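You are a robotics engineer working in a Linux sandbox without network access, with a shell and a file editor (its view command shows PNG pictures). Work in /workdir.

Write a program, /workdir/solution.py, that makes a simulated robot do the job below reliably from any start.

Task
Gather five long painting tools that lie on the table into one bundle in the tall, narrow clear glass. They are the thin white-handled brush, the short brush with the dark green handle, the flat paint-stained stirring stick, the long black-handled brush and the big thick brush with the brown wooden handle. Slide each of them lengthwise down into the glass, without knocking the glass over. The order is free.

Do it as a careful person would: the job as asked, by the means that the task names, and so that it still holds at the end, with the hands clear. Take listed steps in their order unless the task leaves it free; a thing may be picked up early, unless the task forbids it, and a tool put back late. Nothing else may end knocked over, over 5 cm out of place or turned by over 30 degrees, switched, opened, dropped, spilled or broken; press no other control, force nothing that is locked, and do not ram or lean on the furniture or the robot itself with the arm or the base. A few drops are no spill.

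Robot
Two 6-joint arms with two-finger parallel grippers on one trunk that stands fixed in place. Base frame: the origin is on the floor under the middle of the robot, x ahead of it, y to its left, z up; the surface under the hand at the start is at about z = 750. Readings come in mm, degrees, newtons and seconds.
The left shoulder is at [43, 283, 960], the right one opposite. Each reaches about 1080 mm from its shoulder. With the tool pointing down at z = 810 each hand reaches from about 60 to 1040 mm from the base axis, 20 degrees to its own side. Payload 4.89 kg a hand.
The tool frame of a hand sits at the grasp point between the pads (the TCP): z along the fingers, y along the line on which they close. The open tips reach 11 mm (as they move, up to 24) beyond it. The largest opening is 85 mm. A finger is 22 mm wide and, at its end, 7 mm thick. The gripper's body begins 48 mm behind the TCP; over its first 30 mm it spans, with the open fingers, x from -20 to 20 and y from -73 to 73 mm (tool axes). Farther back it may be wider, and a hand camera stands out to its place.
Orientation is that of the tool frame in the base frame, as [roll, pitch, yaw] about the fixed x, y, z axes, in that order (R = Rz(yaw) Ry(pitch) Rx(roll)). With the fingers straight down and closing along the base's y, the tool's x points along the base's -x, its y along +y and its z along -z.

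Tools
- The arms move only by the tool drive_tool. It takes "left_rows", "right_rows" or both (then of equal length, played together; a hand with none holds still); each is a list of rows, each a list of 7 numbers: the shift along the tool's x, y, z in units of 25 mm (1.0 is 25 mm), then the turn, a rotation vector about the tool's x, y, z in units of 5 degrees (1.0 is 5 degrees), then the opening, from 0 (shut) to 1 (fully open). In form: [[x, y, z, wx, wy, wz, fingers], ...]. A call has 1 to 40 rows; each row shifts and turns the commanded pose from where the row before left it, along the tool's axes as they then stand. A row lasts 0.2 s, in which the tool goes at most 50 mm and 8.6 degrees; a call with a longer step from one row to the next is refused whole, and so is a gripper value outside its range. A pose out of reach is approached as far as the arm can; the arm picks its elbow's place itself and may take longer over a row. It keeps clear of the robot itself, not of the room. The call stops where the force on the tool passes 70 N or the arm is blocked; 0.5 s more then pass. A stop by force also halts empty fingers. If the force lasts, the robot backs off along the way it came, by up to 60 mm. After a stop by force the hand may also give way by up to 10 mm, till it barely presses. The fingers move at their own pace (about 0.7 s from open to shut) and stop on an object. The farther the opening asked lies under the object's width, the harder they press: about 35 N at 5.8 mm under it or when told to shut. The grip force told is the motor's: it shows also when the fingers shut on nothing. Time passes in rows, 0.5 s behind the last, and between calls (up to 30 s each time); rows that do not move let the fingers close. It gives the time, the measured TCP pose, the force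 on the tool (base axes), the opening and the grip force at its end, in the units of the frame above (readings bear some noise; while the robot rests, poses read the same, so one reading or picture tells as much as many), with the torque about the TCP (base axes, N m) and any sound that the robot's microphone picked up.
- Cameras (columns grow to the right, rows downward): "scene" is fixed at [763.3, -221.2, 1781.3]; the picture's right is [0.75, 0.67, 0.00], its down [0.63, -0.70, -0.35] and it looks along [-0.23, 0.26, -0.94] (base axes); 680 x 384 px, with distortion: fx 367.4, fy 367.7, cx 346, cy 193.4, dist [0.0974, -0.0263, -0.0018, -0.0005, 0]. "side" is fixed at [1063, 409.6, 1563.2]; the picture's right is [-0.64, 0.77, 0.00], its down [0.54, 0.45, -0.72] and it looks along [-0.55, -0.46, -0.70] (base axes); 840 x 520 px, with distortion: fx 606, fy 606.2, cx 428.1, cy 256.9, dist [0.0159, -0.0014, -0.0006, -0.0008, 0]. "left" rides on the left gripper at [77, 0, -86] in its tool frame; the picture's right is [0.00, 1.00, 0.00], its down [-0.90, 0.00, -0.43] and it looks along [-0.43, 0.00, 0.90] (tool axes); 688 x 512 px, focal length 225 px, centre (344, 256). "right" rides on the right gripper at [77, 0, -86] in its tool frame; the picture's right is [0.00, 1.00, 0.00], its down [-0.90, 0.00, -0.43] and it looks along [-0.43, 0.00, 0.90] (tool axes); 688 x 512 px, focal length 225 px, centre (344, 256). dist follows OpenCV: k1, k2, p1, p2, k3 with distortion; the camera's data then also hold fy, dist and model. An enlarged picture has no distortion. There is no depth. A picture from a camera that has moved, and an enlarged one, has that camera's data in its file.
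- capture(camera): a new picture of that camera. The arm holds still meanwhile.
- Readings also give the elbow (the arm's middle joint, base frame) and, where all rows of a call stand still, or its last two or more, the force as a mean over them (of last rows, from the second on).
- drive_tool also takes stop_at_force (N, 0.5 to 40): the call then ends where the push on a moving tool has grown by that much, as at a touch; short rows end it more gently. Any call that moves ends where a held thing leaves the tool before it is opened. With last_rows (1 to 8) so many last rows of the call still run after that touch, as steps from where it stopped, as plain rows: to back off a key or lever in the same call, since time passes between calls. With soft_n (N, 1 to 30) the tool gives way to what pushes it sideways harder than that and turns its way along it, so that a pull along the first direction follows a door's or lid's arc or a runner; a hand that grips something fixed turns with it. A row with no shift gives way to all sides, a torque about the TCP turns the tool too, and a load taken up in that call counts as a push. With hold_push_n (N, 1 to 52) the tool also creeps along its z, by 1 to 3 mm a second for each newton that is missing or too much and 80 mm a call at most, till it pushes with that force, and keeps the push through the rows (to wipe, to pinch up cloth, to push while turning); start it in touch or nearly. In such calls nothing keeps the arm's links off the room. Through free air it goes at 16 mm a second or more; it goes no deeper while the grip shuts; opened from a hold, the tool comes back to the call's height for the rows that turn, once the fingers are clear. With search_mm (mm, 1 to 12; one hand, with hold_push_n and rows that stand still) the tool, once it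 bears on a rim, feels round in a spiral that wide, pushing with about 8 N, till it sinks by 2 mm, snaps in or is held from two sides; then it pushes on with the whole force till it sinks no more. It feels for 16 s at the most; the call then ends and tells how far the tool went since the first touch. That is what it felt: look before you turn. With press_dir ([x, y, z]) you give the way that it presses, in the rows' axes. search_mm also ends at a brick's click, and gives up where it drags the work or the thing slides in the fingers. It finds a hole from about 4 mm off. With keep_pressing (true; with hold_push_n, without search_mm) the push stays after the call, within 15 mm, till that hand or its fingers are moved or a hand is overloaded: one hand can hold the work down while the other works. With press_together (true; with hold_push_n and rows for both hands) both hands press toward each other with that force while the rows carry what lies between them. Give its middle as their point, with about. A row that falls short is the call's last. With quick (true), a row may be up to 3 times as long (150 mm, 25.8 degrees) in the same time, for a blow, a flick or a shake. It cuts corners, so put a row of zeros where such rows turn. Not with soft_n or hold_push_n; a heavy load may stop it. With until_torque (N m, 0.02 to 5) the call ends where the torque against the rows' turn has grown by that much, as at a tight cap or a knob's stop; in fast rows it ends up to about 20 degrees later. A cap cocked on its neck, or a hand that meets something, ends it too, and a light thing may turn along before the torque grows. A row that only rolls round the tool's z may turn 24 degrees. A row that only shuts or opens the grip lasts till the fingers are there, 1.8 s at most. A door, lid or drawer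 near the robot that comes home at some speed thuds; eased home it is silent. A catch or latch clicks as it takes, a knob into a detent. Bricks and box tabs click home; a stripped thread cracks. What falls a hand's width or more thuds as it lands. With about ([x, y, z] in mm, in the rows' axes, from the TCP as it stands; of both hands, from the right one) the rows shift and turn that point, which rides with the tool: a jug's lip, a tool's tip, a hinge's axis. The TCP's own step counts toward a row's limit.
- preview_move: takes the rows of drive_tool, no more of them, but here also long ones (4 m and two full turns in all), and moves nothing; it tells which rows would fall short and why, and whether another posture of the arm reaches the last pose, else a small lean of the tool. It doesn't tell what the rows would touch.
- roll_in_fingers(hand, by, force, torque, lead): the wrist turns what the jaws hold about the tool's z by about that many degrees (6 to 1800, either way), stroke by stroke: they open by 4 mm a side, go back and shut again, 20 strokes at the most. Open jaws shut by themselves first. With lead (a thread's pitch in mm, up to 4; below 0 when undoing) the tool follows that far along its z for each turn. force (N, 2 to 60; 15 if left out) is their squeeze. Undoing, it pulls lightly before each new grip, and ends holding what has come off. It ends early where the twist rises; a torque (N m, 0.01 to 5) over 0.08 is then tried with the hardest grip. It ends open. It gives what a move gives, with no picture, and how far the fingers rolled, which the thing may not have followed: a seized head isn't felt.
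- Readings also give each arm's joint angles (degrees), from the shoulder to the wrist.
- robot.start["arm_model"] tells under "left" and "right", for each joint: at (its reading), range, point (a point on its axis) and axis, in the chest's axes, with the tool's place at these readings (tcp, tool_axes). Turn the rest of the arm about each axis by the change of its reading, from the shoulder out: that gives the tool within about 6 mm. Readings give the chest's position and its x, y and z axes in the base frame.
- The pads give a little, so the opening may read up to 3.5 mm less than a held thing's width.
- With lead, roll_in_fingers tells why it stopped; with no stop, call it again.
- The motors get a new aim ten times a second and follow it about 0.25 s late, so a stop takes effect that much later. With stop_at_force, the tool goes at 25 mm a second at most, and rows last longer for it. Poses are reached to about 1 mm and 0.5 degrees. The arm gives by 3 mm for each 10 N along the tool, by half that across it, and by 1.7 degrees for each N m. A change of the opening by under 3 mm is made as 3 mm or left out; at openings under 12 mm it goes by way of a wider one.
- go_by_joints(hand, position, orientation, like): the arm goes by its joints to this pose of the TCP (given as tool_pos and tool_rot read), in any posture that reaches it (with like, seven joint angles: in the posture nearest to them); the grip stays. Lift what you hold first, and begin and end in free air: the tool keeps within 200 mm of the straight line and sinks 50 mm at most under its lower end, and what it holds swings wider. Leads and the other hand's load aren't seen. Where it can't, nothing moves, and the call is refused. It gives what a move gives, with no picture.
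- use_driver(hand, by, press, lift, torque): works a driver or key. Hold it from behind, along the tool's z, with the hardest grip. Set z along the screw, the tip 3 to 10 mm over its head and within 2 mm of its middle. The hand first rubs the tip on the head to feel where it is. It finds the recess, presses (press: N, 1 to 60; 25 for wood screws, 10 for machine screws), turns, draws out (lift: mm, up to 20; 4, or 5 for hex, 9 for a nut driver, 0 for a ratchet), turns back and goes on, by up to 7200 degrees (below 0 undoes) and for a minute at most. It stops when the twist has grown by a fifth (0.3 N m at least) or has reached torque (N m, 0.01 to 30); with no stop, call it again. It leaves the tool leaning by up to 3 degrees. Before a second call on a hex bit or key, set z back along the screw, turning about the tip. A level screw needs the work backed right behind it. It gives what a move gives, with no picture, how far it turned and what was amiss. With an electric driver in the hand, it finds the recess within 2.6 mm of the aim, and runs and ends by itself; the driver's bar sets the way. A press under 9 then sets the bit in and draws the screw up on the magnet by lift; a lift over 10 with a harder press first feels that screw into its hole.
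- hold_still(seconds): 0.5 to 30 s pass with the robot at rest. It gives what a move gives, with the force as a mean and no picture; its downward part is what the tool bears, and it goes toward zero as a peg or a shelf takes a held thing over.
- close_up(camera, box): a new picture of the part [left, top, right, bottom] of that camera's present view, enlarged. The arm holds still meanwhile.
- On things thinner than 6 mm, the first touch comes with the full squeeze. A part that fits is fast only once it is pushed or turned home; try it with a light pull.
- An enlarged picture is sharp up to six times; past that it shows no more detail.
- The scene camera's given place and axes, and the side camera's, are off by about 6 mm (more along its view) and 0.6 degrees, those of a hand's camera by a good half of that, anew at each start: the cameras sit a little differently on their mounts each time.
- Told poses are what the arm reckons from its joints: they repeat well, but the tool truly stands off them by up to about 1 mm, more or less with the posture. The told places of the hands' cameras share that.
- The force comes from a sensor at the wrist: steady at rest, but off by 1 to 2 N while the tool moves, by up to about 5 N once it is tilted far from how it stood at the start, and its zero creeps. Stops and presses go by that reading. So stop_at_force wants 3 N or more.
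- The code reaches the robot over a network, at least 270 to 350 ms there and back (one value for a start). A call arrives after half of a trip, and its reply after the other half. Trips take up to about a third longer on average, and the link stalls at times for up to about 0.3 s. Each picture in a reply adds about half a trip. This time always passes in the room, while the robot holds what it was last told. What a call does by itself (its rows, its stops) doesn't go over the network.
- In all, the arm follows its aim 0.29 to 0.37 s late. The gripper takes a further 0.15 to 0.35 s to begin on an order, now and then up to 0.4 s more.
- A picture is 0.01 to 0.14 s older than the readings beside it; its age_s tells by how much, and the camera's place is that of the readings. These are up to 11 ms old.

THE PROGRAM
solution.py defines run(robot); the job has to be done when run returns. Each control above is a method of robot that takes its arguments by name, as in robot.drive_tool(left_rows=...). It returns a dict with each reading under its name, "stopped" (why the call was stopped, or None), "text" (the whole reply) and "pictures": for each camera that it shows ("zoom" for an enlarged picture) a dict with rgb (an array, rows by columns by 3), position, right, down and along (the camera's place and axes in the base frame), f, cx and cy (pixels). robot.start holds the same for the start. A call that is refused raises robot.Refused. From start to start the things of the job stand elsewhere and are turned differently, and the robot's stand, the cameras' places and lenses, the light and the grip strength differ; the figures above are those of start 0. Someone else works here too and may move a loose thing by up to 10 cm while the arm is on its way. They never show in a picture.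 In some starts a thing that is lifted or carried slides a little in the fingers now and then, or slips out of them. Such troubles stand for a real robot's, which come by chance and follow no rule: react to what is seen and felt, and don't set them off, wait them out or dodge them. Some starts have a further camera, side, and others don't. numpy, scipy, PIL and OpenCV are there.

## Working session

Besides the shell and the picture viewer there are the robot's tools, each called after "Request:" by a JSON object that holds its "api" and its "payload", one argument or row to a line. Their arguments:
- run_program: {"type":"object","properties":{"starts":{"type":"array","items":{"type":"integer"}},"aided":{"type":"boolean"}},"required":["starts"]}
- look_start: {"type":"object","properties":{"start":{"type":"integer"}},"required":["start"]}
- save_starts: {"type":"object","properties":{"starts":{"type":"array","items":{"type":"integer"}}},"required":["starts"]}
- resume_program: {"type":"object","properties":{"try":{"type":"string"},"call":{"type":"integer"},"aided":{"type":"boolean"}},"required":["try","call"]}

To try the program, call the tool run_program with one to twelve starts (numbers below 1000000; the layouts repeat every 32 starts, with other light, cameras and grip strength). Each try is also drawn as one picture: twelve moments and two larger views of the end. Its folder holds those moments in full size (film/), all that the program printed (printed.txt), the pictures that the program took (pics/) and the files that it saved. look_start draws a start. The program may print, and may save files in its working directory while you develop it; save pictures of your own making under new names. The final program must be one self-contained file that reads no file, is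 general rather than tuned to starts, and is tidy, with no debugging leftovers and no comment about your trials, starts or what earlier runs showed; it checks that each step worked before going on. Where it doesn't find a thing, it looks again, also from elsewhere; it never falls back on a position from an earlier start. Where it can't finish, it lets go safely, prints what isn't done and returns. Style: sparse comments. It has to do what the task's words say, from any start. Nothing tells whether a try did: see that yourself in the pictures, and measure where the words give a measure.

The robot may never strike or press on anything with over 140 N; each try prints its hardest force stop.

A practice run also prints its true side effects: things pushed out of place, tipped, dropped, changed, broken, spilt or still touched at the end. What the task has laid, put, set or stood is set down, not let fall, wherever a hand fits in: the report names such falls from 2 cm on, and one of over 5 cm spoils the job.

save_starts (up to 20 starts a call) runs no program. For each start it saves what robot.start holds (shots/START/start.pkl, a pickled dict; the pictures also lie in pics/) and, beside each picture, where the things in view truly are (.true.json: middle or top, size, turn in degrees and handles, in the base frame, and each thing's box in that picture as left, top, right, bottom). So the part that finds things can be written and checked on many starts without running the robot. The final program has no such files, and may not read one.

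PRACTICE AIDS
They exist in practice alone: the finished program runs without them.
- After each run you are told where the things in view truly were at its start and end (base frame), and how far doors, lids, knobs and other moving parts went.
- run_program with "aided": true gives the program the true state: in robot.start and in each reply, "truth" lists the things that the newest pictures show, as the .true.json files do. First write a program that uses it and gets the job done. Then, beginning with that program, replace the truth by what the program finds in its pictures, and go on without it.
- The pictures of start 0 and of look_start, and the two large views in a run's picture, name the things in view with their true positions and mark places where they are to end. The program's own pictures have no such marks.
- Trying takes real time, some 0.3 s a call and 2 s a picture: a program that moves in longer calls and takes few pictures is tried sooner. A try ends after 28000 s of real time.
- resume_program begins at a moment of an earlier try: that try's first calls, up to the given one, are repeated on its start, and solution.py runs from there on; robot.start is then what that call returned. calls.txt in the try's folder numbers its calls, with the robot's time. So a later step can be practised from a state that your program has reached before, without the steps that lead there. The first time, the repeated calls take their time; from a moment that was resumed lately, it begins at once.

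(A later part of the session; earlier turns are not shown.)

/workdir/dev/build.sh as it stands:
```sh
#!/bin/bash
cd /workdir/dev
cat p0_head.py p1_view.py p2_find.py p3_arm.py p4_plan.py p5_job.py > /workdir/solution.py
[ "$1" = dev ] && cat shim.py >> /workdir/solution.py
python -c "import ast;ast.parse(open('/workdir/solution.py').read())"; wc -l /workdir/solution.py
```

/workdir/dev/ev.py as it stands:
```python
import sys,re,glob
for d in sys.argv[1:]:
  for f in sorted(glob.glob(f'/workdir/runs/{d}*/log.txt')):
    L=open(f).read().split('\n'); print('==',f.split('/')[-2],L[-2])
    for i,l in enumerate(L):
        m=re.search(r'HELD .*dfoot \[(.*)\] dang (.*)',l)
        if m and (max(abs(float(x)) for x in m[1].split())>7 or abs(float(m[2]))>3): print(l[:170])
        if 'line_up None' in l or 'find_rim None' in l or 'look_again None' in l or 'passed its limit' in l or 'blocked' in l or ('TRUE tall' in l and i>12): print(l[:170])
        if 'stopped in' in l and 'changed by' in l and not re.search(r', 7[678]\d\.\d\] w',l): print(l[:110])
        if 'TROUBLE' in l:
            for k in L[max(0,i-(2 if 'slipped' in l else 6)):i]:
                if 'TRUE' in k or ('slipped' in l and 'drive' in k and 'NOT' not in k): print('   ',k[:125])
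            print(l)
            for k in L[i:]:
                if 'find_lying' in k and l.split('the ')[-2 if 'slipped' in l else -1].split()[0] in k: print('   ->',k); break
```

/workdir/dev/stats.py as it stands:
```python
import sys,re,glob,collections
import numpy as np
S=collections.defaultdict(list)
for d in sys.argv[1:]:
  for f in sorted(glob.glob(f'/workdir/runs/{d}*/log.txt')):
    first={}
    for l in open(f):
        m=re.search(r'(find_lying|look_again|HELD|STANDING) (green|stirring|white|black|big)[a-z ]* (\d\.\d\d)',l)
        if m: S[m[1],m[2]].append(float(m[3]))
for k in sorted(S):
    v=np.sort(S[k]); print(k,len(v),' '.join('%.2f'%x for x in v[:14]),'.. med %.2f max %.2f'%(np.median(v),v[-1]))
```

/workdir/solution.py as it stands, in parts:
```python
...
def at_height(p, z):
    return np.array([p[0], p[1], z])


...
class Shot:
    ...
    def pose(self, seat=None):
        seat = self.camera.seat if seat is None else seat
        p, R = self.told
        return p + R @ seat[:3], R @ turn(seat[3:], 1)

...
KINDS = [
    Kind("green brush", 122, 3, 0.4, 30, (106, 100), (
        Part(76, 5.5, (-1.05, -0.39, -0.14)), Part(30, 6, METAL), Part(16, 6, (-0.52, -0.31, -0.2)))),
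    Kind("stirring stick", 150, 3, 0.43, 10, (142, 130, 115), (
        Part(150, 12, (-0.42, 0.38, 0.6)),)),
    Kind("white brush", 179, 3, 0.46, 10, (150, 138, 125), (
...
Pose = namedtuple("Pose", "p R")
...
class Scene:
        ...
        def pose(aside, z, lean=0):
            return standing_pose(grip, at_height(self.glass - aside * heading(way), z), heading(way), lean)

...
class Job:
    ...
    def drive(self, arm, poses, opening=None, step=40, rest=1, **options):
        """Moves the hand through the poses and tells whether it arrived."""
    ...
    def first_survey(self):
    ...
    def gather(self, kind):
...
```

Request:
{"api": "run_program", "payload": {
  "starts": [330,363,398,431,464,497,531,564],
  "aided": true
}}

```text
start 330: the program ran to its end; ended at 486 s after 152 calls; force stops 0; side effects: none; picture: runs/017_start330/film.png
truly, at the start (base frame, mm): white brush middle [730.0, -226.0, 753.0], turned -21.0 degrees; tall glass middle [825.0, 118.0, 825.0], turned -51.0 degrees; green brush middle [720.0, -253.0, 753.0], turned -13.0 degrees; stirring stick middle [718.0, 100.0, 752.0], turned -88.0 degrees; art brush middle [385.0, 224.0, 755.0], turned 6.0 degrees; big wooden brush middle [728.0, -102.0, 756.0], turned -152.0 degrees; folded kitchen paper middle [438.0, -224.0, 762.0], its own corners [[478.0, -378.0, 751.0], [502.0, -104.0, 750.0], [364.0, -73.0, 750.0], [377.0, -339.0, 750.0]], 100% lying open; used kitchen paper middle [608.0, -327.0, 751.0], its own corners [[498.0, -388.0, 750.0], [703.0, -445.0, 750.0], [719.0, -245.0, 758.0], [531.0, -178.0, 750.0]], 100% lying open; pleated white paper middle [317.0, -207.0, 756.0], its own corners [[341.0, -268.0, 750.0], [349.0, -180.0, 750.0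], [295.0, -128.0, 750.0], [288.0, -246.0, 752.0]], 87% lying open
truly, at the end (base frame, mm): white brush middle [836.0, 112.0, 851.0], turned 1.0 degrees; tall glass middle [825.0, 118.0, 825.0], turned -51.0 degrees; green brush middle [832.0, 128.0, 824.0], turned 53.0 degrees; stirring stick middle [832.0, 124.0, 838.0], turned 34.0 degrees; art brush middle [840.0, 119.0, 873.0], turned 7.0 degrees; big wooden brush middle [834.0, 118.0, 885.0], turned 8.0 degrees
truly, parts that move: orange paint pump slides from 0 (shut) to 13 (open) mm: -0 at the start, -0 to -0 on the way, -0 at the end; green paint pump slides from 0 (shut) to 13 (open) mm: -0 at the start, -0 to -0 on the way, -0 at the end; yellow paint pump slides from 0 (shut) to 13 (open) mm: -0 at the start, -0 to -0 on the way, -0 at the end; red paint pump slides from 0 (shut) to 13 (open) mm: -0 at the start, -0 to -0 on the way, -0 at the end
Trying again: the stirring stick slipped out of the fingers.
All five tools stand in the glass.

start 363: the program ran to its end; ended at 411 s after 128 calls; force stops 0; side effects: none; picture: runs/017_start363/film.png
truly, at the start (base frame, mm): white brush middle [680.0, -226.0, 753.0], turned -21.0 degrees; tall glass middle [496.0, 123.0, 825.0], turned 97.0 degrees; green brush middle [670.0, -253.0, 753.0], turned -13.0 degrees; stirring stick middle [657.0, -51.0, 752.0], turned 76.0 degrees; art brush middle [304.0, 98.0, 755.0], turned 47.0 degrees; big wooden brush middle [514.0, -8.0, 756.0], turned -25.0 degrees; orange paint pump middle [894.0, 225.0, 988.0], slid to -0.0 (shut 0.0, open 13.0); folded kitchen paper middle [388.0, -224.0, 762.0], its own corners [[428.0, -378.0, 751.0], [452.0, -104.0, 750.0],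 [314.0, -73.0, 750.0], [327.0, -339.0, 750.0]], 100% lying open; used kitchen paper middle [558.0, -327.0, 751.0], its own corners [[448.0, -388.0, 750.0], [653.0, -445.0, 750.0], [669.0, -245.0, 758.0], [481.0, -178.0, 750.0]], 100% lying open
truly, at the end (base frame, mm): white brush middle [508.0, 122.0, 851.0], turned 2.0 degrees; tall glass middle [496.0, 123.0, 825.0], turned 97.0 degrees; green brush middle [507.0, 124.0, 824.0], turned 18.0 degrees; stirring stick middle [504.0, 132.0, 838.0], turned -160.0 degrees; art brush middle [502.0, 132.0, 872.0], turned 21.0 degrees; big wooden brush middle [511.0, 114.0, 885.0], turned 7.0 degrees; lid middle [620.0, 640.0, 809.0], turned 90.0 degrees
truly, parts that move: orange paint pump slides from 0 (shut) to 13 (open) mm: -0 at the start, -0 to -0 on the way, -0 at the end; yellow paint pump slides from 0 (shut) to 13 (open) mm: -0 at the start, -0 to -0 on the way, -0 at the end; green paint pump slides from 0 (shut) to 13 (open) mm: -0 at the start, -0 to -0 on the way, -0 at the end; red paint pump slides from 0 (shut) to 13 (open) mm: -0 at the start, -0 to -0 on the way, -0 at the end
All five tools stand in the glass.

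start 398: the program ran to its end; ended at 569 s after 169 calls; force stops 0; side effects: none; picture: runs/017_start398/film.png
truly, at the start (base frame, mm): white brush middle [680.0, -226.0, 753.0], turned -21.0 degrees; tall glass middle [523.0, 59.0, 825.0], turned -13.0 degrees; green brush middle [670.0, -253.0, 753.0], turned -13.0 degrees; stirring stick middle [518.0, 193.0, 752.0], turned 174.0 degrees; art brush middle [385.0, 194.0, 755.0], turned -90.0 degrees; big wooden brush middle [731.0, -117.0, 756.0], turned -159.0 degrees; orange paint pump middle [894.0, 225.0, 988.0], slid to -0.0 (shut 0.0, open 13.0)
truly, at the end (base frame, mm): white brush middle [533.0, 53.0, 850.0], turned 10.0 degrees; tall glass middle [523.0, 59.0, 825.0], turned -13.0 degrees; green brush middle [533.0, 66.0, 824.0], turned 41.0 degrees; stirring stick middle [529.0, 65.0, 837.0], turned 3.0 degrees; art brush middle [531.0, 72.0, 872.0], turned 17.0 degrees; big wooden brush middle [535.0, 60.0, 884.0], turned 7.0 degrees; lid middle [620.0, 640.0, 809.0], turned 90.0 degrees
truly, parts that move: orange paint pump slides from 0 (shut) to 13 (open) mm: -0 at the start, -0 to -0 on the way, -0 at the end; green paint pump slides from 0 (shut) to 13 (open) mm: -0 at the start, -0 to -0 on the way, -0 at the end; yellow paint pump slides from 0 (shut) to 13 (open) mm: -0 at the start, -0 to -0 on the way, -0 at the end; red paint pump slides from 0 (shut) to 13 (open) mm: -0 at the start, -0 to -0 on the way, -0 at the end
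Trying again: the stirring stick slipped out of the fingers.
All five tools stand in the glass.

start 431: the program ran to its end; ended at 484 s after 147 calls; force stops 0; side effects: none; picture: runs/017_start431/film.png
truly, at the start (base frame, mm): white brush middle [730.0, -126.0, 753.0], turned -21.0 degrees; tall glass middle [842.0, 193.0, 825.0], turned 103.0 degrees; green brush middle [720.0, -153.0, 753.0], turned -13.0 degrees; stirring stick middle [746.0, 359.0, 752.0], turned 84.0 degrees; art brush middle [311.0, 257.0, 755.0], turned -81.0 degrees; big wooden brush middle [592.0, -27.0, 756.0], turned 179.0 degrees; used kitchen paper middle [608.0, -227.0, 751.0], its own corners [[498.0, -288.0, 750.0], [703.0, -345.0, 750.0], [719.0, -145.0, 758.0], [531.0, -78.0, 750.0]], 100% lying open; folded kitchen paper middle [438.0, -124.0, 762.0], its own corners [[478.0, -278.0, 751.0], [502.0, -4.0, 750.0], [363.0, 27.0, 750.0], [377.0, -239.0, 751.0]], 100% lying open; feta tub middle [888.0, -337.0, 794.0], turned 90.0 degrees
truly, at the end (base frame, mm): white brush middle [850.0, 188.0, 849.0], turned 18.0 degrees; tall glass middle [842.0, 193.0, 825.0], turned 103.0 degrees; green brush middle [843.0, 204.0, 824.0], turned 93.0 degrees; stirring stick middle [853.0, 195.0, 837.0], turned -132.0 degrees; art brush middle [854.0, 197.0, 874.0], turned 12.0 degrees; big wooden brush middle [847.0, 198.0, 886.0], turned 20.0 degrees; foam paint roller middle [330.0, -577.0, 815.0], turned 92.0 degrees; painted paper cushion middle [529.0, -567.0, 785.0]; roller head middle [330.0, -640.0, 827.0], turned to -1.6 degrees (shut 0.0, open 360.0)
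truly, parts that move: orange paint pump slides from 0 (shut) to 13 (open) mm: -0 at the start, -0 to -0 on the way, -0 at the end; green paint pump slides from 0 (shut) to 13 (open) mm: -0 at the start, -0 to -0 on the way, -0 at the end; yellow paint pump slides from 0 (shut) to 13 (open) mm: -0 at the start, -0 to -0 on the way, -0 at the end; red paint pump slides from 0 (shut) to 13 (open) mm: -0 at the start, -0 to -0 on the way, -0 at the end; roller head turns from 0 (shut) to 360 (open) degrees: -1.6 at the start, -1.6 to -1.6 on the way, -1.6 at the end
All five tools stand in the glass.

start 464: the program ran to its end; ended at 787 s after 244 calls; force stops 0; side effects: none; picture: runs/017_start464/film.png
truly, at the start (base frame, mm): white brush middle [680.0, -126.0, 753.0], turned -21.0 degrees; tall glass middle [787.0, 65.0, 825.0], turned 20.0 degrees; green brush middle [670.0, -153.0, 753.0], turned -13.0 degrees; stirring stick middle [554.0, 293.0, 752.0], turned 133.0 degrees; art brush middle [359.0, 294.0, 755.0], turned 67.0 degrees; big wooden brush middle [644.0, 65.0, 756.0], turned -100.0 degrees; folded kitchen paper middle [388.0, -124.0, 762.0], its own corners [[428.0, -278.0, 751.0], [452.0, -4.0, 750.0], [314.0, 27.0, 750.0], [327.0, -239.0, 750.0]], 100% lying open
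truly, at the end (base frame, mm): white brush middle [797.0, 58.0, 850.0], turned 4.0 degrees; tall glass middle [787.0, 65.0, 825.0], turned 20.0 degrees; green brush middle [794.0, 73.0, 823.0], turned 41.0 degrees; stirring stick middle [795.0, 66.0, 837.0], turned -159.0 degrees; art brush middle [795.0, 79.0, 872.0], turned 16.0 degrees; big wooden brush middle [799.0, 62.0, 885.0], turned -2.0 degrees; painted paper cushion middle [480.0, -567.0, 785.0]; foam paint roller middle [280.0, -577.0, 815.0], turned 92.0 degrees
truly, parts that move: orange paint pump slides from 0 (shut) to 13 (open) mm: -0 at the start, -0 to -0 on the way, -0 at the end; green paint pump slides from 0 (shut) to 13 (open) mm: -0 at the start, -0 to -0 on the way, -0 at the end; yellow paint pump slides from 0 (shut) to 13 (open) mm: -0 at the start, -0 to -0 on the way, -0 at the end; red paint pump slides from 0 (shut) to 13 (open) mm: -0 at the start, -0 to -0 on the way, -0 at the end
Trying again: the green brush slipped out of the fingers.
Trying again: the green brush slipped out of the fingers.
Trying again: the big wooden brush slipped out of the fingers.
Trying again: the big wooden brush slipped out of the fingers.
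All five tools stand in the glass.

start 497: the program ran to its end; ended at 781 s after 217 calls; force stops 0; side effects: none; picture: runs/017_start497/film.png
truly, at the start (base frame, mm): white brush middle [680.0, -176.0, 753.0], turned -21.0 degrees; tall glass middle [459.0, 252.0, 825.0], turned -120.0 degrees; green brush middle [670.0, -203.0, 753.0], turned -13.0 degrees; stirring stick middle [665.0, 141.0, 752.0], turned -174.0 degrees; art brush middle [559.0, 77.0, 755.0], turned 99.0 degrees; big wooden brush middle [744.0, -82.0, 756.0], turned 1.0 degrees; orange paint pump middle [894.0, 275.0, 988.0], slid to -0.0 (shut 0.0, open 13.0); used kitchen paper middle [558.0, -277.0, 751.0], its own corners [[448.0, -338.0, 750.0], [653.0, -395.0, 750.0], [669.0, -195.0, 758.0], [481.0, -128.0, 750.0]], 100% lying open; green paint pump middle [924.0, 140.0, 988.0], slid to -0.0 (shut 0.0, open 13.0); red paint pump middle [984.0, -130.0, 988.0], slid to -0.0 (shut 0.0, open 13.0)
truly, at the end (base frame, mm): white brush middle [469.0, 246.0, 850.0], turned 24.0 degrees; tall glass middle [459.0, 252.0, 825.0], turned -120.0 degrees; green brush middle [463.0, 261.0, 823.0], turned 59.0 degrees; stirring stick middle [464.0, 258.0, 837.0], turned 46.0 degrees; art brush middle [473.0, 255.0, 873.0], turned 28.0 degrees; big wooden brush middle [468.0, 253.0, 885.0], turned 22.0 degrees; painted paper cushion middle [479.0, -617.0, 785.0]
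truly, parts that move: orange paint pump slides from 0 (shut) to 13 (open) mm: -0 at the start, -0 to -0 on the way, -0 at the end; green paint pump slides from 0 (shut) to 13 (open) mm: -0 at the start, -0 to -0 on the way, -0 at the end; red paint pump slides from 0 (shut) to 13 (open) mm: -0 at the start, -0 to -0 on the way, -0 at the end; yellow paint pump slides from 0 (shut) to 13 (open) mm: -0 at the start, -0 to -0 on the way, -0 at the end
Trying again: the stirring stick slipped out of the fingers.
Trying again: the big wooden brush slipped out of the fingers.
All five tools stand in the glass.

start 531: the program ran to its end; ended at 655 s after 195 calls; force stops 0; side effects: none; picture: runs/017_start531/film.png
truly, at the start (base frame, mm): white brush middle [730.0, -126.0, 753.0], turned -21.0 degrees; tall glass middle [746.0, 235.0, 825.0], turned 141.0 degrees; green brush middle [720.0, -153.0, 753.0], turned -13.0 degrees; stirring stick middle [678.0, 110.0, 752.0], turned -169.0 degrees; art brush middle [388.0, 197.0, 755.0], turned 169.0 degrees; big wooden brush middle [559.0, 60.0, 756.0], turned 2.0 degrees; folded kitchen paper middle [438.0, -124.0, 762.0], its own corners [[478.0, -278.0, 751.0], [502.0, -4.0, 750.0], [364.0, 27.0, 750.0], [377.0, -239.0, 750.0]], 100% lying open; used kitchen paper middle [608.0, -227.0, 751.0], its own corners [[498.0, -288.0, 750.0], [703.0, -345.0, 750.0], [719.0, -145.0, 758.0], [531.0, -78.0, 750.0]], 100% lying open; pleated white paper middle [317.0, -107.0, 756.0], its own corners [[341.0, -168.0, 750.0], [349.0, -80.0, 750.0], [295.0, -28.0, 750.0], [288.0, -146.0, 752.0]], 87% lying open
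truly, at the end (base frame, mm): white brush middle [754.0, 241.0, 852.0], turned 29.0 degrees; tall glass middle [746.0, 235.0, 825.0], turned 141.0 degrees; green brush middle [745.0, 245.0, 823.0], turned 46.0 degrees; stirring stick middle [757.0, 239.0, 838.0], turned 26.0 degrees; art brush middle [761.0, 231.0, 872.0], turned 19.0 degrees; big wooden brush middle [753.0, 240.0, 885.0], turned 24.0 degrees; foam paint roller middle [330.0, -577.0, 815.0], turned 92.0 degrees; painted paper cushion middle [529.0, -567.0, 785.0]; roller head middle [330.0, -640.0, 827.0], turned to -1.6 degrees (shut 0.0, open 360.0)
truly, parts that move: orange paint pump slides from 0 (shut) to 13 (open) mm: -0 at the start, -0 to -0 on the way, -0 at the end; green paint pump slides from 0 (shut) to 13 (open) mm: -0 at the start, -0 to -0 on the way, -0 at the end; yellow paint pump slides from 0 (shut) to 13 (open) mm: -0 at the start, -0 to -0 on the way, -0 at the end; red paint pump slides from 0 (shut) to 13 (open) mm: -0 at the start, -0 to -0 on the way, -0 at the end; roller head turns from 0 (shut) to 360 (open) degrees: -1.6 at the start, -1.6 to -1.6 on the way, -1.6 at the end
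Trying again: the white brush slipped out of the fingers.
All five tools stand in the glass.

start 564: the program ran to its end; ended at 458 s after 143 calls; force stops 0; side effects: none; picture: runs/017_start564/film.png
truly, at the start (base frame, mm): white brush middle [780.0, -176.0, 753.0], turned -21.0 degrees; tall glass middle [684.0, 193.0, 825.0], turned 77.0 degrees; green brush middle [770.0, -203.0, 753.0], turned -13.0 degrees; stirring stick middle [674.0, 282.0, 752.0], turned -25.0 degrees; art brush middle [635.0, -16.0, 755.0], turned 111.0 degrees; big wooden brush middle [884.0, -12.0, 756.0], turned 117.0 degrees; folded kitchen paper middle [488.0, -174.0, 762.0], its own corners [[528.0, -328.0, 751.0], [552.0, -54.0, 750.0], [414.0, -23.0, 750.0], [427.0, -289.0, 750.0]], 100% lying open
truly, at the end (base frame, mm): white brush middle [695.0, 190.0, 850.0], turned 1.0 degrees; tall glass middle [684.0, 193.0, 825.0], turned 77.0 degrees; green brush middle [694.0, 197.0, 824.0], turned 34.0 degrees; stirring stick middle [692.0, 198.0, 837.0], turned -167.0 degrees; art brush middle [691.0, 198.0, 872.0], turned 16.0 degrees; big wooden brush middle [699.0, 183.0, 884.0], turned 2.0 degrees; foam paint roller middle [380.0, -627.0, 815.0], turned 92.0 degrees; roller head middle [380.0, -690.0, 827.0], turned to -1.6 degrees (shut 0.0, open 360.0)
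truly, parts that move: orange paint pump slides from 0 (shut) to 13 (open) mm: -0 at the start, -0 to -0 on the way, -0 at the end; green paint pump slides from 0 (shut) to 13 (open) mm: -0 at the start, -0 to -0 on the way, -0 at the end; yellow paint pump slides from 0 (shut) to 13 (open) mm: -0 at the start, -0 to -0 on the way, -0 at the end; red paint pump slides from 0 (shut) to 13 (open) mm: -0 at the start, -0 to -0 on the way, -0 at the end; roller head turns from 0 (shut) to 360 (open) degrees: -1.6 at the start, -1.6 to -1.6 on the way, -1.6 at the end
All five tools stand in the glass.
```

```bash
cd /workdir/dev; python ev.py 017; python stats.py 017
```

```text
== 017_start330 152  486.2 cpu 153
     52  166.1     drive r 33 [689.7, 30.6, 1016.9] w 0.0 F [1.3, -1.1, 0.2] stopped in row 7 (right hand): the held thing left t
     52  166.1       TRUE stirring stick [683.0, 86.0, 752.0] yaw -88.0 tilt 0 [750.0, 754.0]
 52  166.1 TROUBLE the stirring stick slipped out of the fingers
   ->  63  177.6 find_lying stirring stick 0.58 c=[679.7  88.2 753. ] az -88.7 el 0.0
119  375.9 find_raised HELD black brush 0.64 c=[ 811.2  114.8 1100.9] az -164.5 el 86.9 dfoot [ 7.7  2.4 -4.4] dang -3.1
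141  446.2 find_raised HELD big wooden brush 0.51 c=[ 812.7  114.8 1160.3] az -161.4 el 85.7 dfoot [11.9  3.7 -1.2] dang -4.3
== 017_start363 128  410.6 cpu 120
 76  236.3 find_raised HELD white brush 0.49 c=[481.8 116.2 997.8] az 15.3 el 89.4 dfoot [ -0.7  -0.3 -11.4] dang 0.6
== 017_start398 169  568.5 cpu 182
     52  172.9     drive r 5 [577.7, 188.1, 874.1] w 0.0 F [-0.1, 0.0, -1.4] stopped in row 5 (right hand): the held thing left t
     52  172.9       TRUE stirring stick [530.0, 204.0, 752.0] yaw 173.0 tilt 180 [750.0, 754.0]
 52  172.9 TROUBLE the stirring stick slipped out of the fingers
   ->  65  196.7 find_lying stirring stick 0.57 c=[530.6 204.1 753. ] az -7.2 el 0.0
 80  281.3 find_raised HELD stirring stick 0.44 c=[ 512.6   56.1 1022.8] az -176.0 el 88.9 dfoot [ 7.5  1.7 -3. ] dang -1.1
123  411.0 find_raised HELD black brush 0.57 c=[ 508.7   56.2 1103.1] az -167.6 el 84.8 dfoot [13.   3.  -2.3] dang -5.1
== 017_start431 147  483.5 cpu 150
 67  233.4 find_raised HELD stirring stick 0.48 c=[ 827.7  188.4 1016.7] az 23.9 el 88.8 dfoot [ 0.4  0.1 -8.1] dang 1.2
== 017_start464 244  786.5 cpu 318
     29   96.7     drive r 5 [713.7, -162.6, 876.7] w 0.0 F [-1.3, -0.2, -0.1] stopped in row 5 (right hand): the held thing left
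     29   96.7       TRUE green brush [703.0, -163.0, 753.0] yaw -14.0 tilt 60 [749.0, 757.0]
 29   96.7 TROUBLE the green brush slipped out of the fingers
   ->  41  111.5 find_lying green brush 0.65 c=[ 701.4 -163.7  753. ] az -14.4 el 0.0
     51  175.8     drive r 3 [746.5, -176.3, 796.5] w 0.0 F [-1.2, -0.2, -0.2]  
     51  175.8       TRUE green brush [704.0, -164.0, 753.0] yaw -15.0 tilt 60 [749.0, 757.0]
 51  175.8 TROUBLE the green brush slipped out of the fingers
   ->  63  190.6 find_lying green brush 0.64 c=[ 701.6 -163.6  753. ] az -15.6 el 0.0
153  511.1 find_raised HELD black brush 0.55 c=[ 771.1   64.2 1104.8] az -171.4 el 87.2 dfoot [ 7.7  0.9 -1.3] dang -2.9
    173  573.2     drive l 40 [544.6, 66.0, 1168.0] w 0.0 F [-1.4, -0.3, -0.2] stopped in row 17 (left hand): the held thing left
    173  573.2       TRUE big wooden brush [564.0, 129.0, 756.0] yaw -93.0 tilt 120 [747.0, 765.0]
173  573.2 TROUBLE the big wooden brush slipped out of the fingers
   -> 184  589.7 find_lying big wooden brush 0.55 c=[564.8 127.8 756. ] az -92.8 el -0.0
    197  646.4     drive r 34 [617.9, 50.8, 1084.8] w 0.0 F [0.2, 0.7, 0.2] stopped in row 14 (right hand): the held thing left t
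    197  646.4       TRUE big wooden brush [639.0, 128.0, 756.0] yaw -53.0 tilt 0 [750.0, 762.0]
197  646.4 TROUBLE the big wooden brush slipped out of the fingers
   -> 208  658.9 find_lying big wooden brush 0.53 c=[640.  126.5 756. ] az -53.8 el 0.0
== 017_start497 217  781.1 cpu 266
     63  227.5     drive r 5 [603.9, 136.4, 876.1] w 0.0 F [0.3, 0.7, -0.4] stopped in row 5 (right hand): the held thing left th
     63  227.5       TRUE stirring stick [652.0, 157.0, 752.0] yaw -173.0 tilt 180 [750.0, 754.0]
 63  227.5 TROUBLE the stirring stick slipped out of the fingers
   ->  77  258.8 find_lying stirring stick 0.54 c=[652.1 155.8 753. ] az 7.5 el 0.0
114  409.7 find_raised HELD white brush 0.46 c=[ 446.5  244.5 1038.6] az 31.1 el 87.9 dfoot [ -0.9  -0.5 -15.1] dang 2.0
116  413.5 find_raised HELD white brush 0.48 c=[ 442.9  242.3 1019.6] az -164.0 el 89.2 dfoot [-0.8 -0.4 10.1] dang -0.9
147  536.0 find_raised HELD black brush 0.60 c=[ 445.   245.9 1101.7] az -148.5 el 86.9 dfoot [ 7.9  4.6 -4.1] dang -3.1
    167  601.1     drive r 40 [630.2, 140.9, 1297.9] w 0.0 F [0.4, -0.2, 1.0] stopped in row 25 (right hand): the held thing left
    167  601.1       TRUE big wooden brush [448.0, 86.0, 758.0] yaw 173.0 tilt 120 [748.0, 768.0]
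167  601.1 TROUBLE the big wooden brush slipped out of the fingers
   -> 179  625.8 find_lying big wooden brush 0.59 c=[446.6  86.2 756. ] az 173.4 el 0.0
== 017_start531 195  655.2 cpu 201
     87  291.6     drive r 40 [764.5, 69.4, 1172.8] w 0.0 F [-0.2, 1.0, 0.6] stopped in row 19 (right hand): the held thing left 
     87  291.6       TRUE white brush [803.0, 66.0, 753.0] yaw 5.0 tilt 0 [750.0, 756.0]
 87  291.6 TROUBLE the white brush slipped out of the fingers
   ->  98  305.8 find_lying white brush 0.65 c=[803.   65.2 753. ] az 5.3 el 0.0
140  470.2 find_raised HELD white brush 0.30 c=[728.7 231.2 950.9] az 37.8 el 88.8 dfoot [-3.5 -1.5 -7.2] dang 1.4
182  612.1 find_raised HELD big wooden brush 0.38 c=[ 735.   230.1 1164.2] az -152.7 el 86.4 dfoot [11.6  4.6  2.1] dang -3.7
== 017_start564 143  457.3 cpu 159
 66  221.4 find_raised HELD stirring stick 0.50 c=[ 670.1  189.9 1016.5] az 8.3 el 89.0 dfoot [-0.1 -0.  -8.4] dang 0.6
('HELD', 'big') 26 0.38 0.39 0.42 0.42 0.43 0.43 0.43 0.44 0.45 0.45 0.46 0.46 0.46 0.49 .. med 0.47 max 0.55
('HELD', 'black') 24 0.51 0.52 0.53 0.53 0.53 0.54 0.55 0.55 0.55 0.55 0.55 0.56 0.57 0.57 .. med 0.56 max 0.64
('HELD', 'green') 24 0.45 0.47 0.48 0.49 0.49 0.50 0.50 0.51 0.51 0.51 0.52 0.52 0.52 0.52 .. med 0.52 max 0.59
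('HELD', 'stirring') 24 0.44 0.44 0.44 0.45 0.46 0.46 0.46 0.46 0.47 0.47 0.48 0.48 0.48 0.48 .. med 0.48 max 0.52
('HELD', 'white') 24 0.30 0.33 0.33 0.42 0.43 0.43 0.44 0.44 0.44 0.44 0.45 0.45 0.45 0.46 .. med 0.45 max 0.51
('STANDING', 'big') 8 0.19 0.33 0.34 0.35 0.36 0.36 0.37 0.39 .. med 0.35 max 0.39
('STANDING', 'black') 8 0.21 0.43 0.44 0.44 0.45 0.50 0.52 0.57 .. med 0.45 max 0.57
('STANDING', 'green') 8 0.20 0.27 0.30 0.30 0.34 0.35 0.36 0.38 .. med 0.32 max 0.38
('STANDING', 'stirring') 8 0.40 0.42 0.42 0.43 0.43 0.45 0.48 0.53 .. med 0.43 max 0.53
('STANDING', 'white') 8 0.31 0.40 0.44 0.47 0.47 0.49 0.56 0.56 .. med 0.47 max 0.56
('find_lying', 'big') 26 0.19 0.19 0.51 0.51 0.53 0.53 0.53 0.54 0.55 0.57 0.57 0.57 0.58 0.58 .. med 0.58 max 0.66
('find_lying', 'black') 21 0.26 0.58 0.58 0.59 0.59 0.59 0.60 0.61 0.61 0.63 0.63 0.64 0.66 0.66 .. med 0.63 max 0.69
('find_lying', 'green') 15 0.27 0.29 0.30 0.30 0.30 0.52 0.53 0.54 0.55 0.56 0.56 0.56 0.56 0.64 .. med 0.54 max 0.65
('find_lying', 'stirring') 18 0.52 0.52 0.54 0.56 0.57 0.57 0.57 0.58 0.59 0.59 0.59 0.59 0.59 0.59 .. med 0.59 max 0.60
('find_lying', 'white') 20 0.29 0.65 0.71 0.71 0.72 0.72 0.72 0.72 0.72 0.72 0.72 0.72 0.73 0.73 .. med 0.72 max 0.74
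('look_again', 'big') 11 0.40 0.43 0.44 0.46 0.47 0.48 0.50 0.52 0.52 0.53 0.53 .. med 0.48 max 0.53
('look_again', 'black') 8 0.50 0.52 0.56 0.57 0.57 0.59 0.60 0.62 .. med 0.57 max 0.62
('look_again', 'green') 10 0.39 0.40 0.41 0.41 0.43 0.47 0.49 0.49 0.54 0.59 .. med 0.45 max 0.59
('look_again', 'stirring') 11 0.48 0.51 0.52 0.52 0.53 0.53 0.54 0.54 0.55 0.55 0.56 .. med 0.53 max 0.56
('look_again', 'white') 10 0.57 0.69 0.69 0.69 0.70 0.70 0.71 0.71 0.71 0.72 .. med 0.70 max 0.72
```

```bash
cd /workdir/dev && ./build.sh && cat >> /workdir/solution.py <<'E'


_td=Job.touch_down
def td(s,arm,pose):
    _td(s,arm,pose); s.drive(arm,[Pose(at_height(pose.p,arm.pose.p[2]-1.5),pose.R)],rest=0)
Job.touch_down=td
def run(robot):
    job=Job(robot); job.first_survey()
    for k in KINDS[:2]: job.gather(k)
E
cat shim.py >> /workdir/solution.py; grep -h -B9 "TROUBLE.*slipped" ../runs/010_start3[36]/log.txt ../runs/012_start88/log.txt | grep "drive .* w " | cut -c1-120; grep -h -B12 "TROUBLE.*slipped" ../runs/017_start{398,464}/log.txt ../runs/016_start297/log.txt | grep "drive .* w \|TROUB" | cut -c1-100
```

```text
1129 /workdir/solution.py
 51  152.9     drive l 5 [694.3, 90.8, 775.6] w 11.9 F [1.4, -0.1, 5.9]  
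 52  154.4     drive l 3 [694.1, 90.6, 794.1] w 11.9 F [1.9, 0.3, -0.1]  
 53  156.3     drive l 5 [694.1, 90.9, 875.9] w 11.9 F [1.8, -0.1, -0.3]  
 54  164.4     drive r 16 [571.2, 17.1, 1213.1] w 18.1 F [0.9, -0.8, 0.9]  
 55  170.3     drive l 40 [609.7, 396.4, 1121.5] w 0.0 F [0.4, -0.5, -0.3] stopped in row 17 (left hand): the held thing
 51  153.7     drive l 4 [772.2, 347.3, 791.5] w 26.5 F [-0.2, -1.2, -0.5]  
 52  157.2     drive l 13 [772.6, 347.0, 775.6] w 26.5 F [0.4, -0.8, 0.6] stopped in row 13 (left hand): the force on th
 53  158.4     drive l 1 [772.6, 346.9, 775.5] w 26.5 F [-0.1, -0.9, 2.2]  
 54  160.7     drive l 5 [772.7, 347.1, 775.9] w 11.9 F [-0.4, -1.5, 4.4]  
 55  162.3     drive l 3 [772.2, 347.2, 794.3] w 11.9 F [0.3, -1.4, -0.4]  
 56  163.9     drive l 5 [771.7, 346.9, 875.6] w 0.0 F [-0.2, -1.1, -0.5] stopped in row 5 (left hand): the held thing l
107  346.8     drive r 13 [780.8, -143.5, 775.3] w 17.9 F [-0.4, 0.5, 0.5] stopped in row 13 (right hand): the force on 
108  348.0     drive r 1 [780.8, -143.5, 775.2] w 17.9 F [-1.9, 0.2, 4.0]  
109  350.7     drive r 5 [781.3, -143.8, 775.2] w 5.7 F [0.4, -0.2, 3.5]  
110  352.2     drive r 3 [780.1, -143.7, 793.9] w 5.7 F [-0.5, 0.3, -0.5]  
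111  353.9     drive r 5 [780.2, -143.8, 876.3] w 0.0 F [-0.3, 0.5, -0.7] stopped in row 5 (right hand): the held thing 
 48  163.2     drive r 16 [578.2, 188.2, 791.9] w 25.9 F [-0.5, -0.6, 0.0]  
 49  167.1     drive r 15 [578.2, 188.0, 774.3] w 25.9 F [0.5, -1.2, 0.2] stopped in row 15 (right h
 50  169.6     drive r 5 [578.2, 188.0, 774.8] w 11.8 F [0.0, -0.4, 1.4]  
 51  171.2     drive r 3 [578.2, 187.9, 793.4] w 11.8 F [-0.1, -0.4, -1.4]  
 52  172.9     drive r 5 [577.7, 188.1, 874.1] w 0.0 F [-0.1, 0.0, -1.4] stopped in row 5 (right han
 52  172.9 TROUBLE the stirring stick slipped out of the fingers
 25   87.0     drive r 16 [714.1, -162.8, 791.8] w 17.2 F [-1.3, 0.3, 0.3]  
 26   90.6     drive r 15 [713.6, -163.0, 776.3] w 17.2 F [-1.9, 0.0, 1.5] stopped in row 14 (right 
 27   93.0     drive r 5 [713.6, -163.0, 776.3] w 6.0 F [-1.5, -0.1, 0.7]  
 28   94.6     drive r 3 [713.9, -162.6, 796.2] w 6.0 F [-0.9, -0.1, 0.3]  
 29   96.7     drive r 5 [713.7, -162.6, 876.7] w 0.0 F [-1.3, -0.2, -0.1] stopped in row 5 (right h
 29   96.7 TROUBLE the green brush slipped out of the fingers
 45  161.9     drive r 16 [748.1, -175.5, 876.8] w 16.0 F [-1.3, -0.1, 0.4]  
 48  168.2     drive r 16 [746.4, -176.2, 792.3] w 16.0 F [-1.4, -0.6, 0.7]  
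 49  171.8     drive r 15 [746.3, -176.2, 776.2] w 16.0 F [-1.0, 0.0, 1.3] stopped in row 13 (right 
 50  174.2     drive r 5 [746.3, -176.2, 776.2] w 6.0 F [-1.2, -0.3, 0.6]  
 51  175.8     drive r 3 [746.5, -176.3, 796.5] w 0.0 F [-1.2, -0.2, -0.2]  
 51  175.8 TROUBLE the green brush slipped out of the fingers
168  557.3     drive l 16 [630.0, -2.6, 793.3] w 28.8 F [0.1, -0.7, 1.1]  
169  561.2     drive l 15 [630.1, -2.5, 776.0] w 28.8 F [-0.3, -0.8, 1.3] stopped in row 15 (left ha
170  563.9     drive l 5 [630.3, -2.4, 776.8] w 13.6 F [-0.4, -1.5, 2.6]  
171  565.5     drive l 3 [630.1, -2.3, 796.0] w 13.6 F [0.3, -1.4, -0.1]  
172  567.5     drive l 5 [629.4, -2.4, 877.0] w 13.6 F [-1.0, -0.2, -0.2]  
173  573.2     drive l 40 [544.6, 66.0, 1168.0] w 0.0 F [-1.4, -0.3, -0.2] stopped in row 17 (left h
173  573.2 TROUBLE the big wooden brush slipped out of the fingers
191  627.4     drive r 16 [560.2, 59.5, 791.5] w 28.8 F [-0.4, 0.9, 1.3]  
192  630.9     drive r 15 [559.9, 59.3, 775.6] w 28.8 F [-0.4, 0.4, 1.7] stopped in row 13 (right ha
193  633.5     drive r 5 [560.1, 59.5, 776.4] w 13.6 F [0.0, 0.6, 2.7]  
194  635.1     drive r 3 [559.5, 58.9, 795.1] w 13.6 F [0.0, 1.1, 0.3]  
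195  637.2     drive r 5 [559.8, 59.3, 877.1] w 13.6 F [-0.1, 0.8, 0.6]  
196  641.7     drive l 16 [798.4, 283.3, 1202.8] w 16.0 F [-1.4, 0.5, -1.0]  
197  646.4     drive r 34 [617.9, 50.8, 1084.8] w 0.0 F [0.2, 0.7, 0.2] stopped in row 14 (right han
197  646.4 TROUBLE the big wooden brush slipped out of the fingers
 25   85.0     drive r 16 [767.0, -264.0, 791.8] w 16.7 F [1.0, 0.4, -1.0]  
 26   88.9     drive r 15 [766.8, -264.0, 775.7] w 16.7 F [1.1, -0.1, -0.3] stopped in row 15 (right
 27   91.5     drive r 5 [766.8, -263.9, 775.7] w 6.1 F [1.0, -0.1, -1.1]  
 28   93.1     drive r 3 [767.0, -263.8, 795.8] w 6.1 F [1.2, 0.1, -1.4]  
 29   94.8     drive r 5 [767.0, -264.0, 877.1] w 0.0 F [0.7, 0.0, -1.7] stopped in row 5 (right han
 29   94.8 TROUBLE the green brush slipped out of the fingers
```

Request:
{"api": "run_program", "payload": {
  "starts": [297,464,398,497],
  "aided": true
}}

```text
start 297: the program ran to its end; ended at 335 s after 100 calls; force stops 0; side effects: none; picture: runs/018_start297/film.png
truly, at the start (base frame, mm): white brush middle [730.0, -226.0, 753.0], turned -21.0 degrees; tall glass middle [795.0, 69.0, 825.0], turned -108.0 degrees; green brush middle [720.0, -253.0, 753.0], turned -13.0 degrees; stirring stick middle [514.0, 314.0, 752.0], turned -143.0 degrees; art brush middle [519.0, 133.0, 755.0], turned 108.0 degrees; big wooden brush middle [596.0, -99.0, 756.0], turned 166.0 degrees; used kitchen paper middle [609.0, -326.0, 751.0], its own corners [[498.0, -387.0, 750.0], [704.0, -445.0, 750.0], [719.0, -245.0, 758.0], [531.0, -178.0, 750.0]], 100% lying open; folded kitchen paper middle [438.0, -224.0, 762.0], its own corners [[478.0, -378.0, 751.0], [502.0, -104.0, 750.0], [364.0, -73.0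, 750.0], [377.0, -339.0, 750.0]], 100% lying open
truly, at the end (base frame, mm): white brush middle [730.0, -226.0, 753.0], turned -21.0 degrees; tall glass middle [795.0, 69.0, 825.0], turned -108.0 degrees; green brush middle [802.0, 77.0, 824.0], turned 47.0 degrees; stirring stick middle [803.0, 72.0, 837.0], turned 26.0 degrees; art brush middle [519.0, 133.0, 755.0], turned 108.0 degrees; big wooden brush middle [596.0, -99.0, 756.0], turned 166.0 degrees; green paint pump middle [974.0, 90.0, 988.0], slid to -0.0 (shut 0.0, open 13.0); green paint bottle middle [960.0, 90.0, 851.0], turned 90.0 degrees; orange paint pump middle [944.0, 225.0, 988.0], slid to -0.0 (shut 0.0, open 13.0); yellow paint pump middle [1004.0, -45.0, 988.0], slid to -0.0 (shut 0.0, open 13.0); orange paint bottle middle [930.0, 225.0, 851.0], turned 90.0 degrees; yellow paint bottle middle [990.0, -45.0, 851.0], turned 90.0 degrees; red paint pump middle [1034.0, -180.0, 988.0], slid to -0.0 (shut 0.0, open 13.0); red paint bottle middle [1020.0, -180.0, 851.0], turned 90.0 degrees; masking tape middle [830.0, 420.0, 762.0], turned 90.0 degrees
truly, parts that move: orange paint pump slides from 0 (shut) to 13 (open) mm: -0 at the start, -0 to -0 on the way, -0 at the end; green paint pump slides from 0 (shut) to 13 (open) mm: -0 at the start, -0 to -0 on the way, -0 at the end; yellow paint pump slides from 0 (shut) to 13 (open) mm: -0 at the start, -0 to -0 on the way, -0 at the end; red paint pump slides from 0 (shut) to 13 (open) mm: -0 at the start, -0 to -0 on the way, -0 at the end
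Trying again: the green brush slipped out of the fingers.

start 464: the program ran to its end; ended at 525 s after 152 calls; force stops 0; side effects: none; picture: runs/018_start464/film.png
truly, at the start (base frame, mm): white brush middle [680.0, -126.0, 753.0], turned -21.0 degrees; tall glass middle [787.0, 65.0, 825.0], turned 20.0 degrees; green brush middle [670.0, -153.0, 753.0], turned -13.0 degrees; stirring stick middle [554.0, 293.0, 752.0], turned 133.0 degrees; art brush middle [359.0, 294.0, 755.0], turned 67.0 degrees; big wooden brush middle [644.0, 65.0, 756.0], turned -100.0 degrees; folded kitchen paper middle [388.0, -124.0, 762.0], its own corners [[428.0, -278.0, 751.0], [452.0, -4.0, 750.0], [314.0, 27.0, 750.0], [327.0, -239.0, 750.0]], 100% lying open
truly, at the end (base frame, mm): white brush middle [682.0, -125.0, 753.0], turned -20.0 degrees; tall glass middle [787.0, 65.0, 825.0], turned 20.0 degrees; green brush middle [791.0, 71.0, 823.0], turned 41.0 degrees; stirring stick middle [791.0, 68.0, 837.0], turned 179.0 degrees; art brush middle [359.0, 294.0, 755.0], turned 67.0 degrees; big wooden brush middle [644.0, 65.0, 756.0], turned -100.0 degrees; yellow paint pump middle [954.0, 55.0, 988.0], slid to -0.0 (shut 0.0, open 13.0); green paint pump middle [924.0, 190.0, 988.0], slid to -0.0 (shut 0.0, open 13.0); yellow paint bottle middle [940.0, 55.0, 851.0], turned 90.0 degrees; red paint pump middle [984.0, -80.0, 988.0], slid to -0.0 (shut 0.0, open 13.0); green paint bottle middle [910.0, 190.0, 851.0], turned 90.0 degrees; red paint bottle middle [970.0, -80.0, 851.0], turned 90.0 degrees; orange paint pump middle [894.0, 325.0, 988.0], slid to -0.0 (shut 0.0, open 13.0); orange paint bottle middle [880.0, 325.0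, 851.0], turned 90.0 degrees; used kitchen paper middle [559.0, -226.0, 751.0], its own corners [[448.0, -287.0, 750.0], [653.0, -345.0, 750.0], [670.0, -144.0, 750.0], [481.0, -78.0, 750.0]], 100% lying open; folded kitchen paper middle [388.0, -124.0, 762.0], its own corners [[428.0, -278.0, 751.0], [452.0, -4.0, 750.0], [314.0, 27.0, 750.0], [327.0, -239.0, 750.0]], 100% lying open
truly, parts that move: orange paint pump slides from 0 (shut) to 13 (open) mm: -0 at the start, -0 to -0 on the way, -0 at the end; green paint pump slides from 0 (shut) to 13 (open) mm: -0 at the start, -0 to -0 on the way, -0 at the end; yellow paint pump slides from 0 (shut) to 13 (open) mm: -0 at the start, -0 to -0 on the way, -0 at the end; red paint pump slides from 0 (shut) to 13 (open) mm: -0 at the start, -0 to -0 on the way, -0 at the end
Trying again: the green brush slipped out of the fingers.
Trying again: the stirring stick slipped out of the fingers.
Trying again: the stirring stick slipped out of the fingers.

start 398: the program ran to its end; ended at 256 s after 77 calls; force stops 0; side effects: none; picture: runs/018_start398/film.png
truly, at the start (base frame, mm): white brush middle [680.0, -226.0, 753.0], turned -21.0 degrees; tall glass middle [523.0, 59.0, 825.0], turned -13.0 degrees; green brush middle [670.0, -253.0, 753.0], turned -13.0 degrees; stirring stick middle [518.0, 193.0, 752.0], turned 174.0 degrees; art brush middle [385.0, 194.0, 755.0], turned -90.0 degrees; big wooden brush middle [731.0, -117.0, 756.0], turned -159.0 degrees; orange paint pump middle [894.0, 225.0, 988.0], slid to -0.0 (shut 0.0, open 13.0)
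truly, at the end (base frame, mm): white brush middle [680.0, -226.0, 753.0], turned -21.0 degrees; tall glass middle [523.0, 59.0, 825.0], turned -13.0 degrees; green brush middle [536.0, 56.0, 824.0], turned -11.0 degrees; stirring stick middle [532.0, 61.0, 837.0], turned -167.0 degrees; art brush middle [385.0, 194.0, 755.0], turned -90.0 degrees; big wooden brush middle [731.0, -117.0, 756.0], turned -159.0 degrees; sponge with red paint middle [285.0, -33.0, 765.0]; folded kitchen paper middle [388.0, -224.0, 762.0], its own corners [[428.0, -378.0, 751.0], [452.0, -104.0, 750.0], [314.0, -73.0, 750.0], [327.0, -339.0, 750.0]], 100% lying open; pleated white paper middle [267.0, -207.0, 756.0], its own corners [[291.0, -268.0, 750.0], [299.0, -180.0, 750.0], [245.0, -128.0, 750.0], [238.0, -246.0, 752.0]], 87% lying open; orange paint pump middle [894.0, 225.0, 988.0], slid to -0.0 (shut 0.0, open 13.0); used kitchen paper middle [558.0, -327.0, 751.0], its own corners [[448.0, -388.0, 750.0], [653.0, -445.0, 750.0], [669.0, -244.0, 750.0], [481.0, -178.0, 750.0]], 100% lying open
truly, parts that move: orange paint pump slides from 0 (shut) to 13 (open) mm: -0 at the start, -0 to -0 on the way, -0 at the end; green paint pump slides from 0 (shut) to 13 (open) mm: -0 at the start, -0 to -0 on the way, -0 at the end; yellow paint pump slides from 0 (shut) to 13 (open) mm: -0 at the start, -0 to -0 on the way, -0 at the end; red paint pump slides from 0 (shut) to 13 (open) mm: -0 at the start, -0 to -0 on the way, -0 at the end

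start 497: the program ran to its end; ended at 291 s after 88 calls; force stops 0; side effects: none; picture: runs/018_start497/film.png
truly, at the start (base frame, mm): white brush middle [680.0, -176.0, 753.0], turned -21.0 degrees; tall glass middle [459.0, 252.0, 825.0], turned -120.0 degrees; green brush middle [670.0, -203.0, 753.0], turned -13.0 degrees; stirring stick middle [665.0, 141.0, 752.0], turned -174.0 degrees; art brush middle [559.0, 77.0, 755.0], turned 99.0 degrees; big wooden brush middle [744.0, -82.0, 756.0], turned 1.0 degrees; orange paint pump middle [894.0, 275.0, 988.0], slid to -0.0 (shut 0.0, open 13.0); used kitchen paper middle [558.0, -277.0, 751.0], its own corners [[448.0, -338.0, 750.0], [653.0, -395.0, 750.0], [669.0, -195.0, 758.0], [481.0, -128.0, 750.0]], 100% lying open; green paint pump middle [924.0, 140.0, 988.0], slid to -0.0 (shut 0.0, open 13.0); red paint pump middle [984.0, -130.0, 988.0], slid to -0.0 (shut 0.0, open 13.0)
truly, at the end (base frame, mm): white brush middle [680.0, -176.0, 753.0], turned -21.0 degrees; tall glass middle [459.0, 252.0, 825.0], turned -120.0 degrees; green brush middle [460.0, 262.0, 823.0], turned 85.0 degrees; stirring stick middle [463.0, 256.0, 836.0], turned 44.0 degrees; art brush middle [572.0, 138.0, 755.0], turned 97.0 degrees; big wooden brush middle [744.0, -82.0, 756.0], turned 1.0 degrees; orange paint pump middle [894.0, 275.0, 988.0], slid to -0.0 (shut 0.0, open 13.0); green paint pump middle [924.0, 140.0, 988.0], slid to -0.0 (shut 0.0, open 13.0)
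truly, parts that move: orange paint pump slides from 0 (shut) to 13 (open) mm: -0 at the start, -0 to -0 on the way, -0 at the end; green paint pump slides from 0 (shut) to 13 (open) mm: -0 at the start, -0 to -0 on the way, -0 at the end; red paint pump slides from 0 (shut) to 13 (open) mm: -0 at the start, -0 to -0 on the way, -0 at the end; yellow paint pump slides from 0 (shut) to 13 (open) mm: -0 at the start, -0 to -0 on the way, -0 at the end
```

```bash
cd /workdir/dev; python ev.py 018
```

```text
== 018_start297 100  334.4 cpu 171
     30   95.3     drive r 5 [766.8, -263.8, 873.2] w 0.0 F [0.8, -0.2, -1.2] stopped in row 4 (right hand): the held thing left 
     30   95.3       TRUE green brush [725.0, -253.0, 753.0] yaw -13.0 tilt 0 [750.0, 755.0]
 30   95.3 TROUBLE the green brush slipped out of the fingers
   ->  42  109.8 find_lying green brush 0.58 c=[ 727.  -254.2  753. ] az -13.7 el 0.0
 91  312.1 find_raised HELD stirring stick 0.45 c=[ 790.5   66.2 1024. ] az -165.7 el 83.1 dfoot [18.4  5.5 -1.2] dang -6.8
== 018_start398  77  255.5 cpu 119
== 018_start464 152  524.2 cpu 244
     30   98.5       TRUE white brush [682.0, -125.0, 753.0] yaw -20.0 tilt 0 [750.0, 756.0]
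     30   98.5       TRUE green brush [659.0, -172.0, 753.0] yaw -1.0 tilt 120 [749.0, 757.0]
 30   98.5 TROUBLE the green brush slipped out of the fingers
   ->  42  113.1 find_lying green brush 0.64 c=[ 657.6 -172.4  753. ] az -1.9 el 0.0
     88  295.9     drive r 5 [592.6, 249.4, 876.5] w 0.0 F [0.1, 0.4, 0.0] stopped in row 5 (right hand): the held thing left the
     88  295.9       TRUE stirring stick [574.0, 268.0, 752.0] yaw 131.0 tilt 0 [750.0, 754.0]
 88  295.9 TROUBLE the stirring stick slipped out of the fingers
   -> 101  320.6 find_lying stirring stick 0.58 c=[575.2 268.4 753. ] az -49.7 el 0.0
    113  389.2     drive r 5 [611.7, 224.4, 876.3] w 0.0 F [-0.6, 0.6, 0.5] stopped in row 5 (right hand): the held thing left th
    113  389.2       TRUE stirring stick [585.0, 259.0, 752.0] yaw 131.0 tilt 0 [750.0, 754.0]
113  389.2 TROUBLE the stirring stick slipped out of the fingers
   -> 126  413.3 find_lying stirring stick 0.57 c=[585.9 258.9 753. ] az -49.4 el 0.0
== 018_start497  88  286.5 cpu 158
 69  248.2 find_raised HELD stirring stick 0.50 c=[ 444.8  245.  1017.2] az 35.8 el 88.7 dfoot [ 0.2  0.1 -7.3] dang 1.4
```

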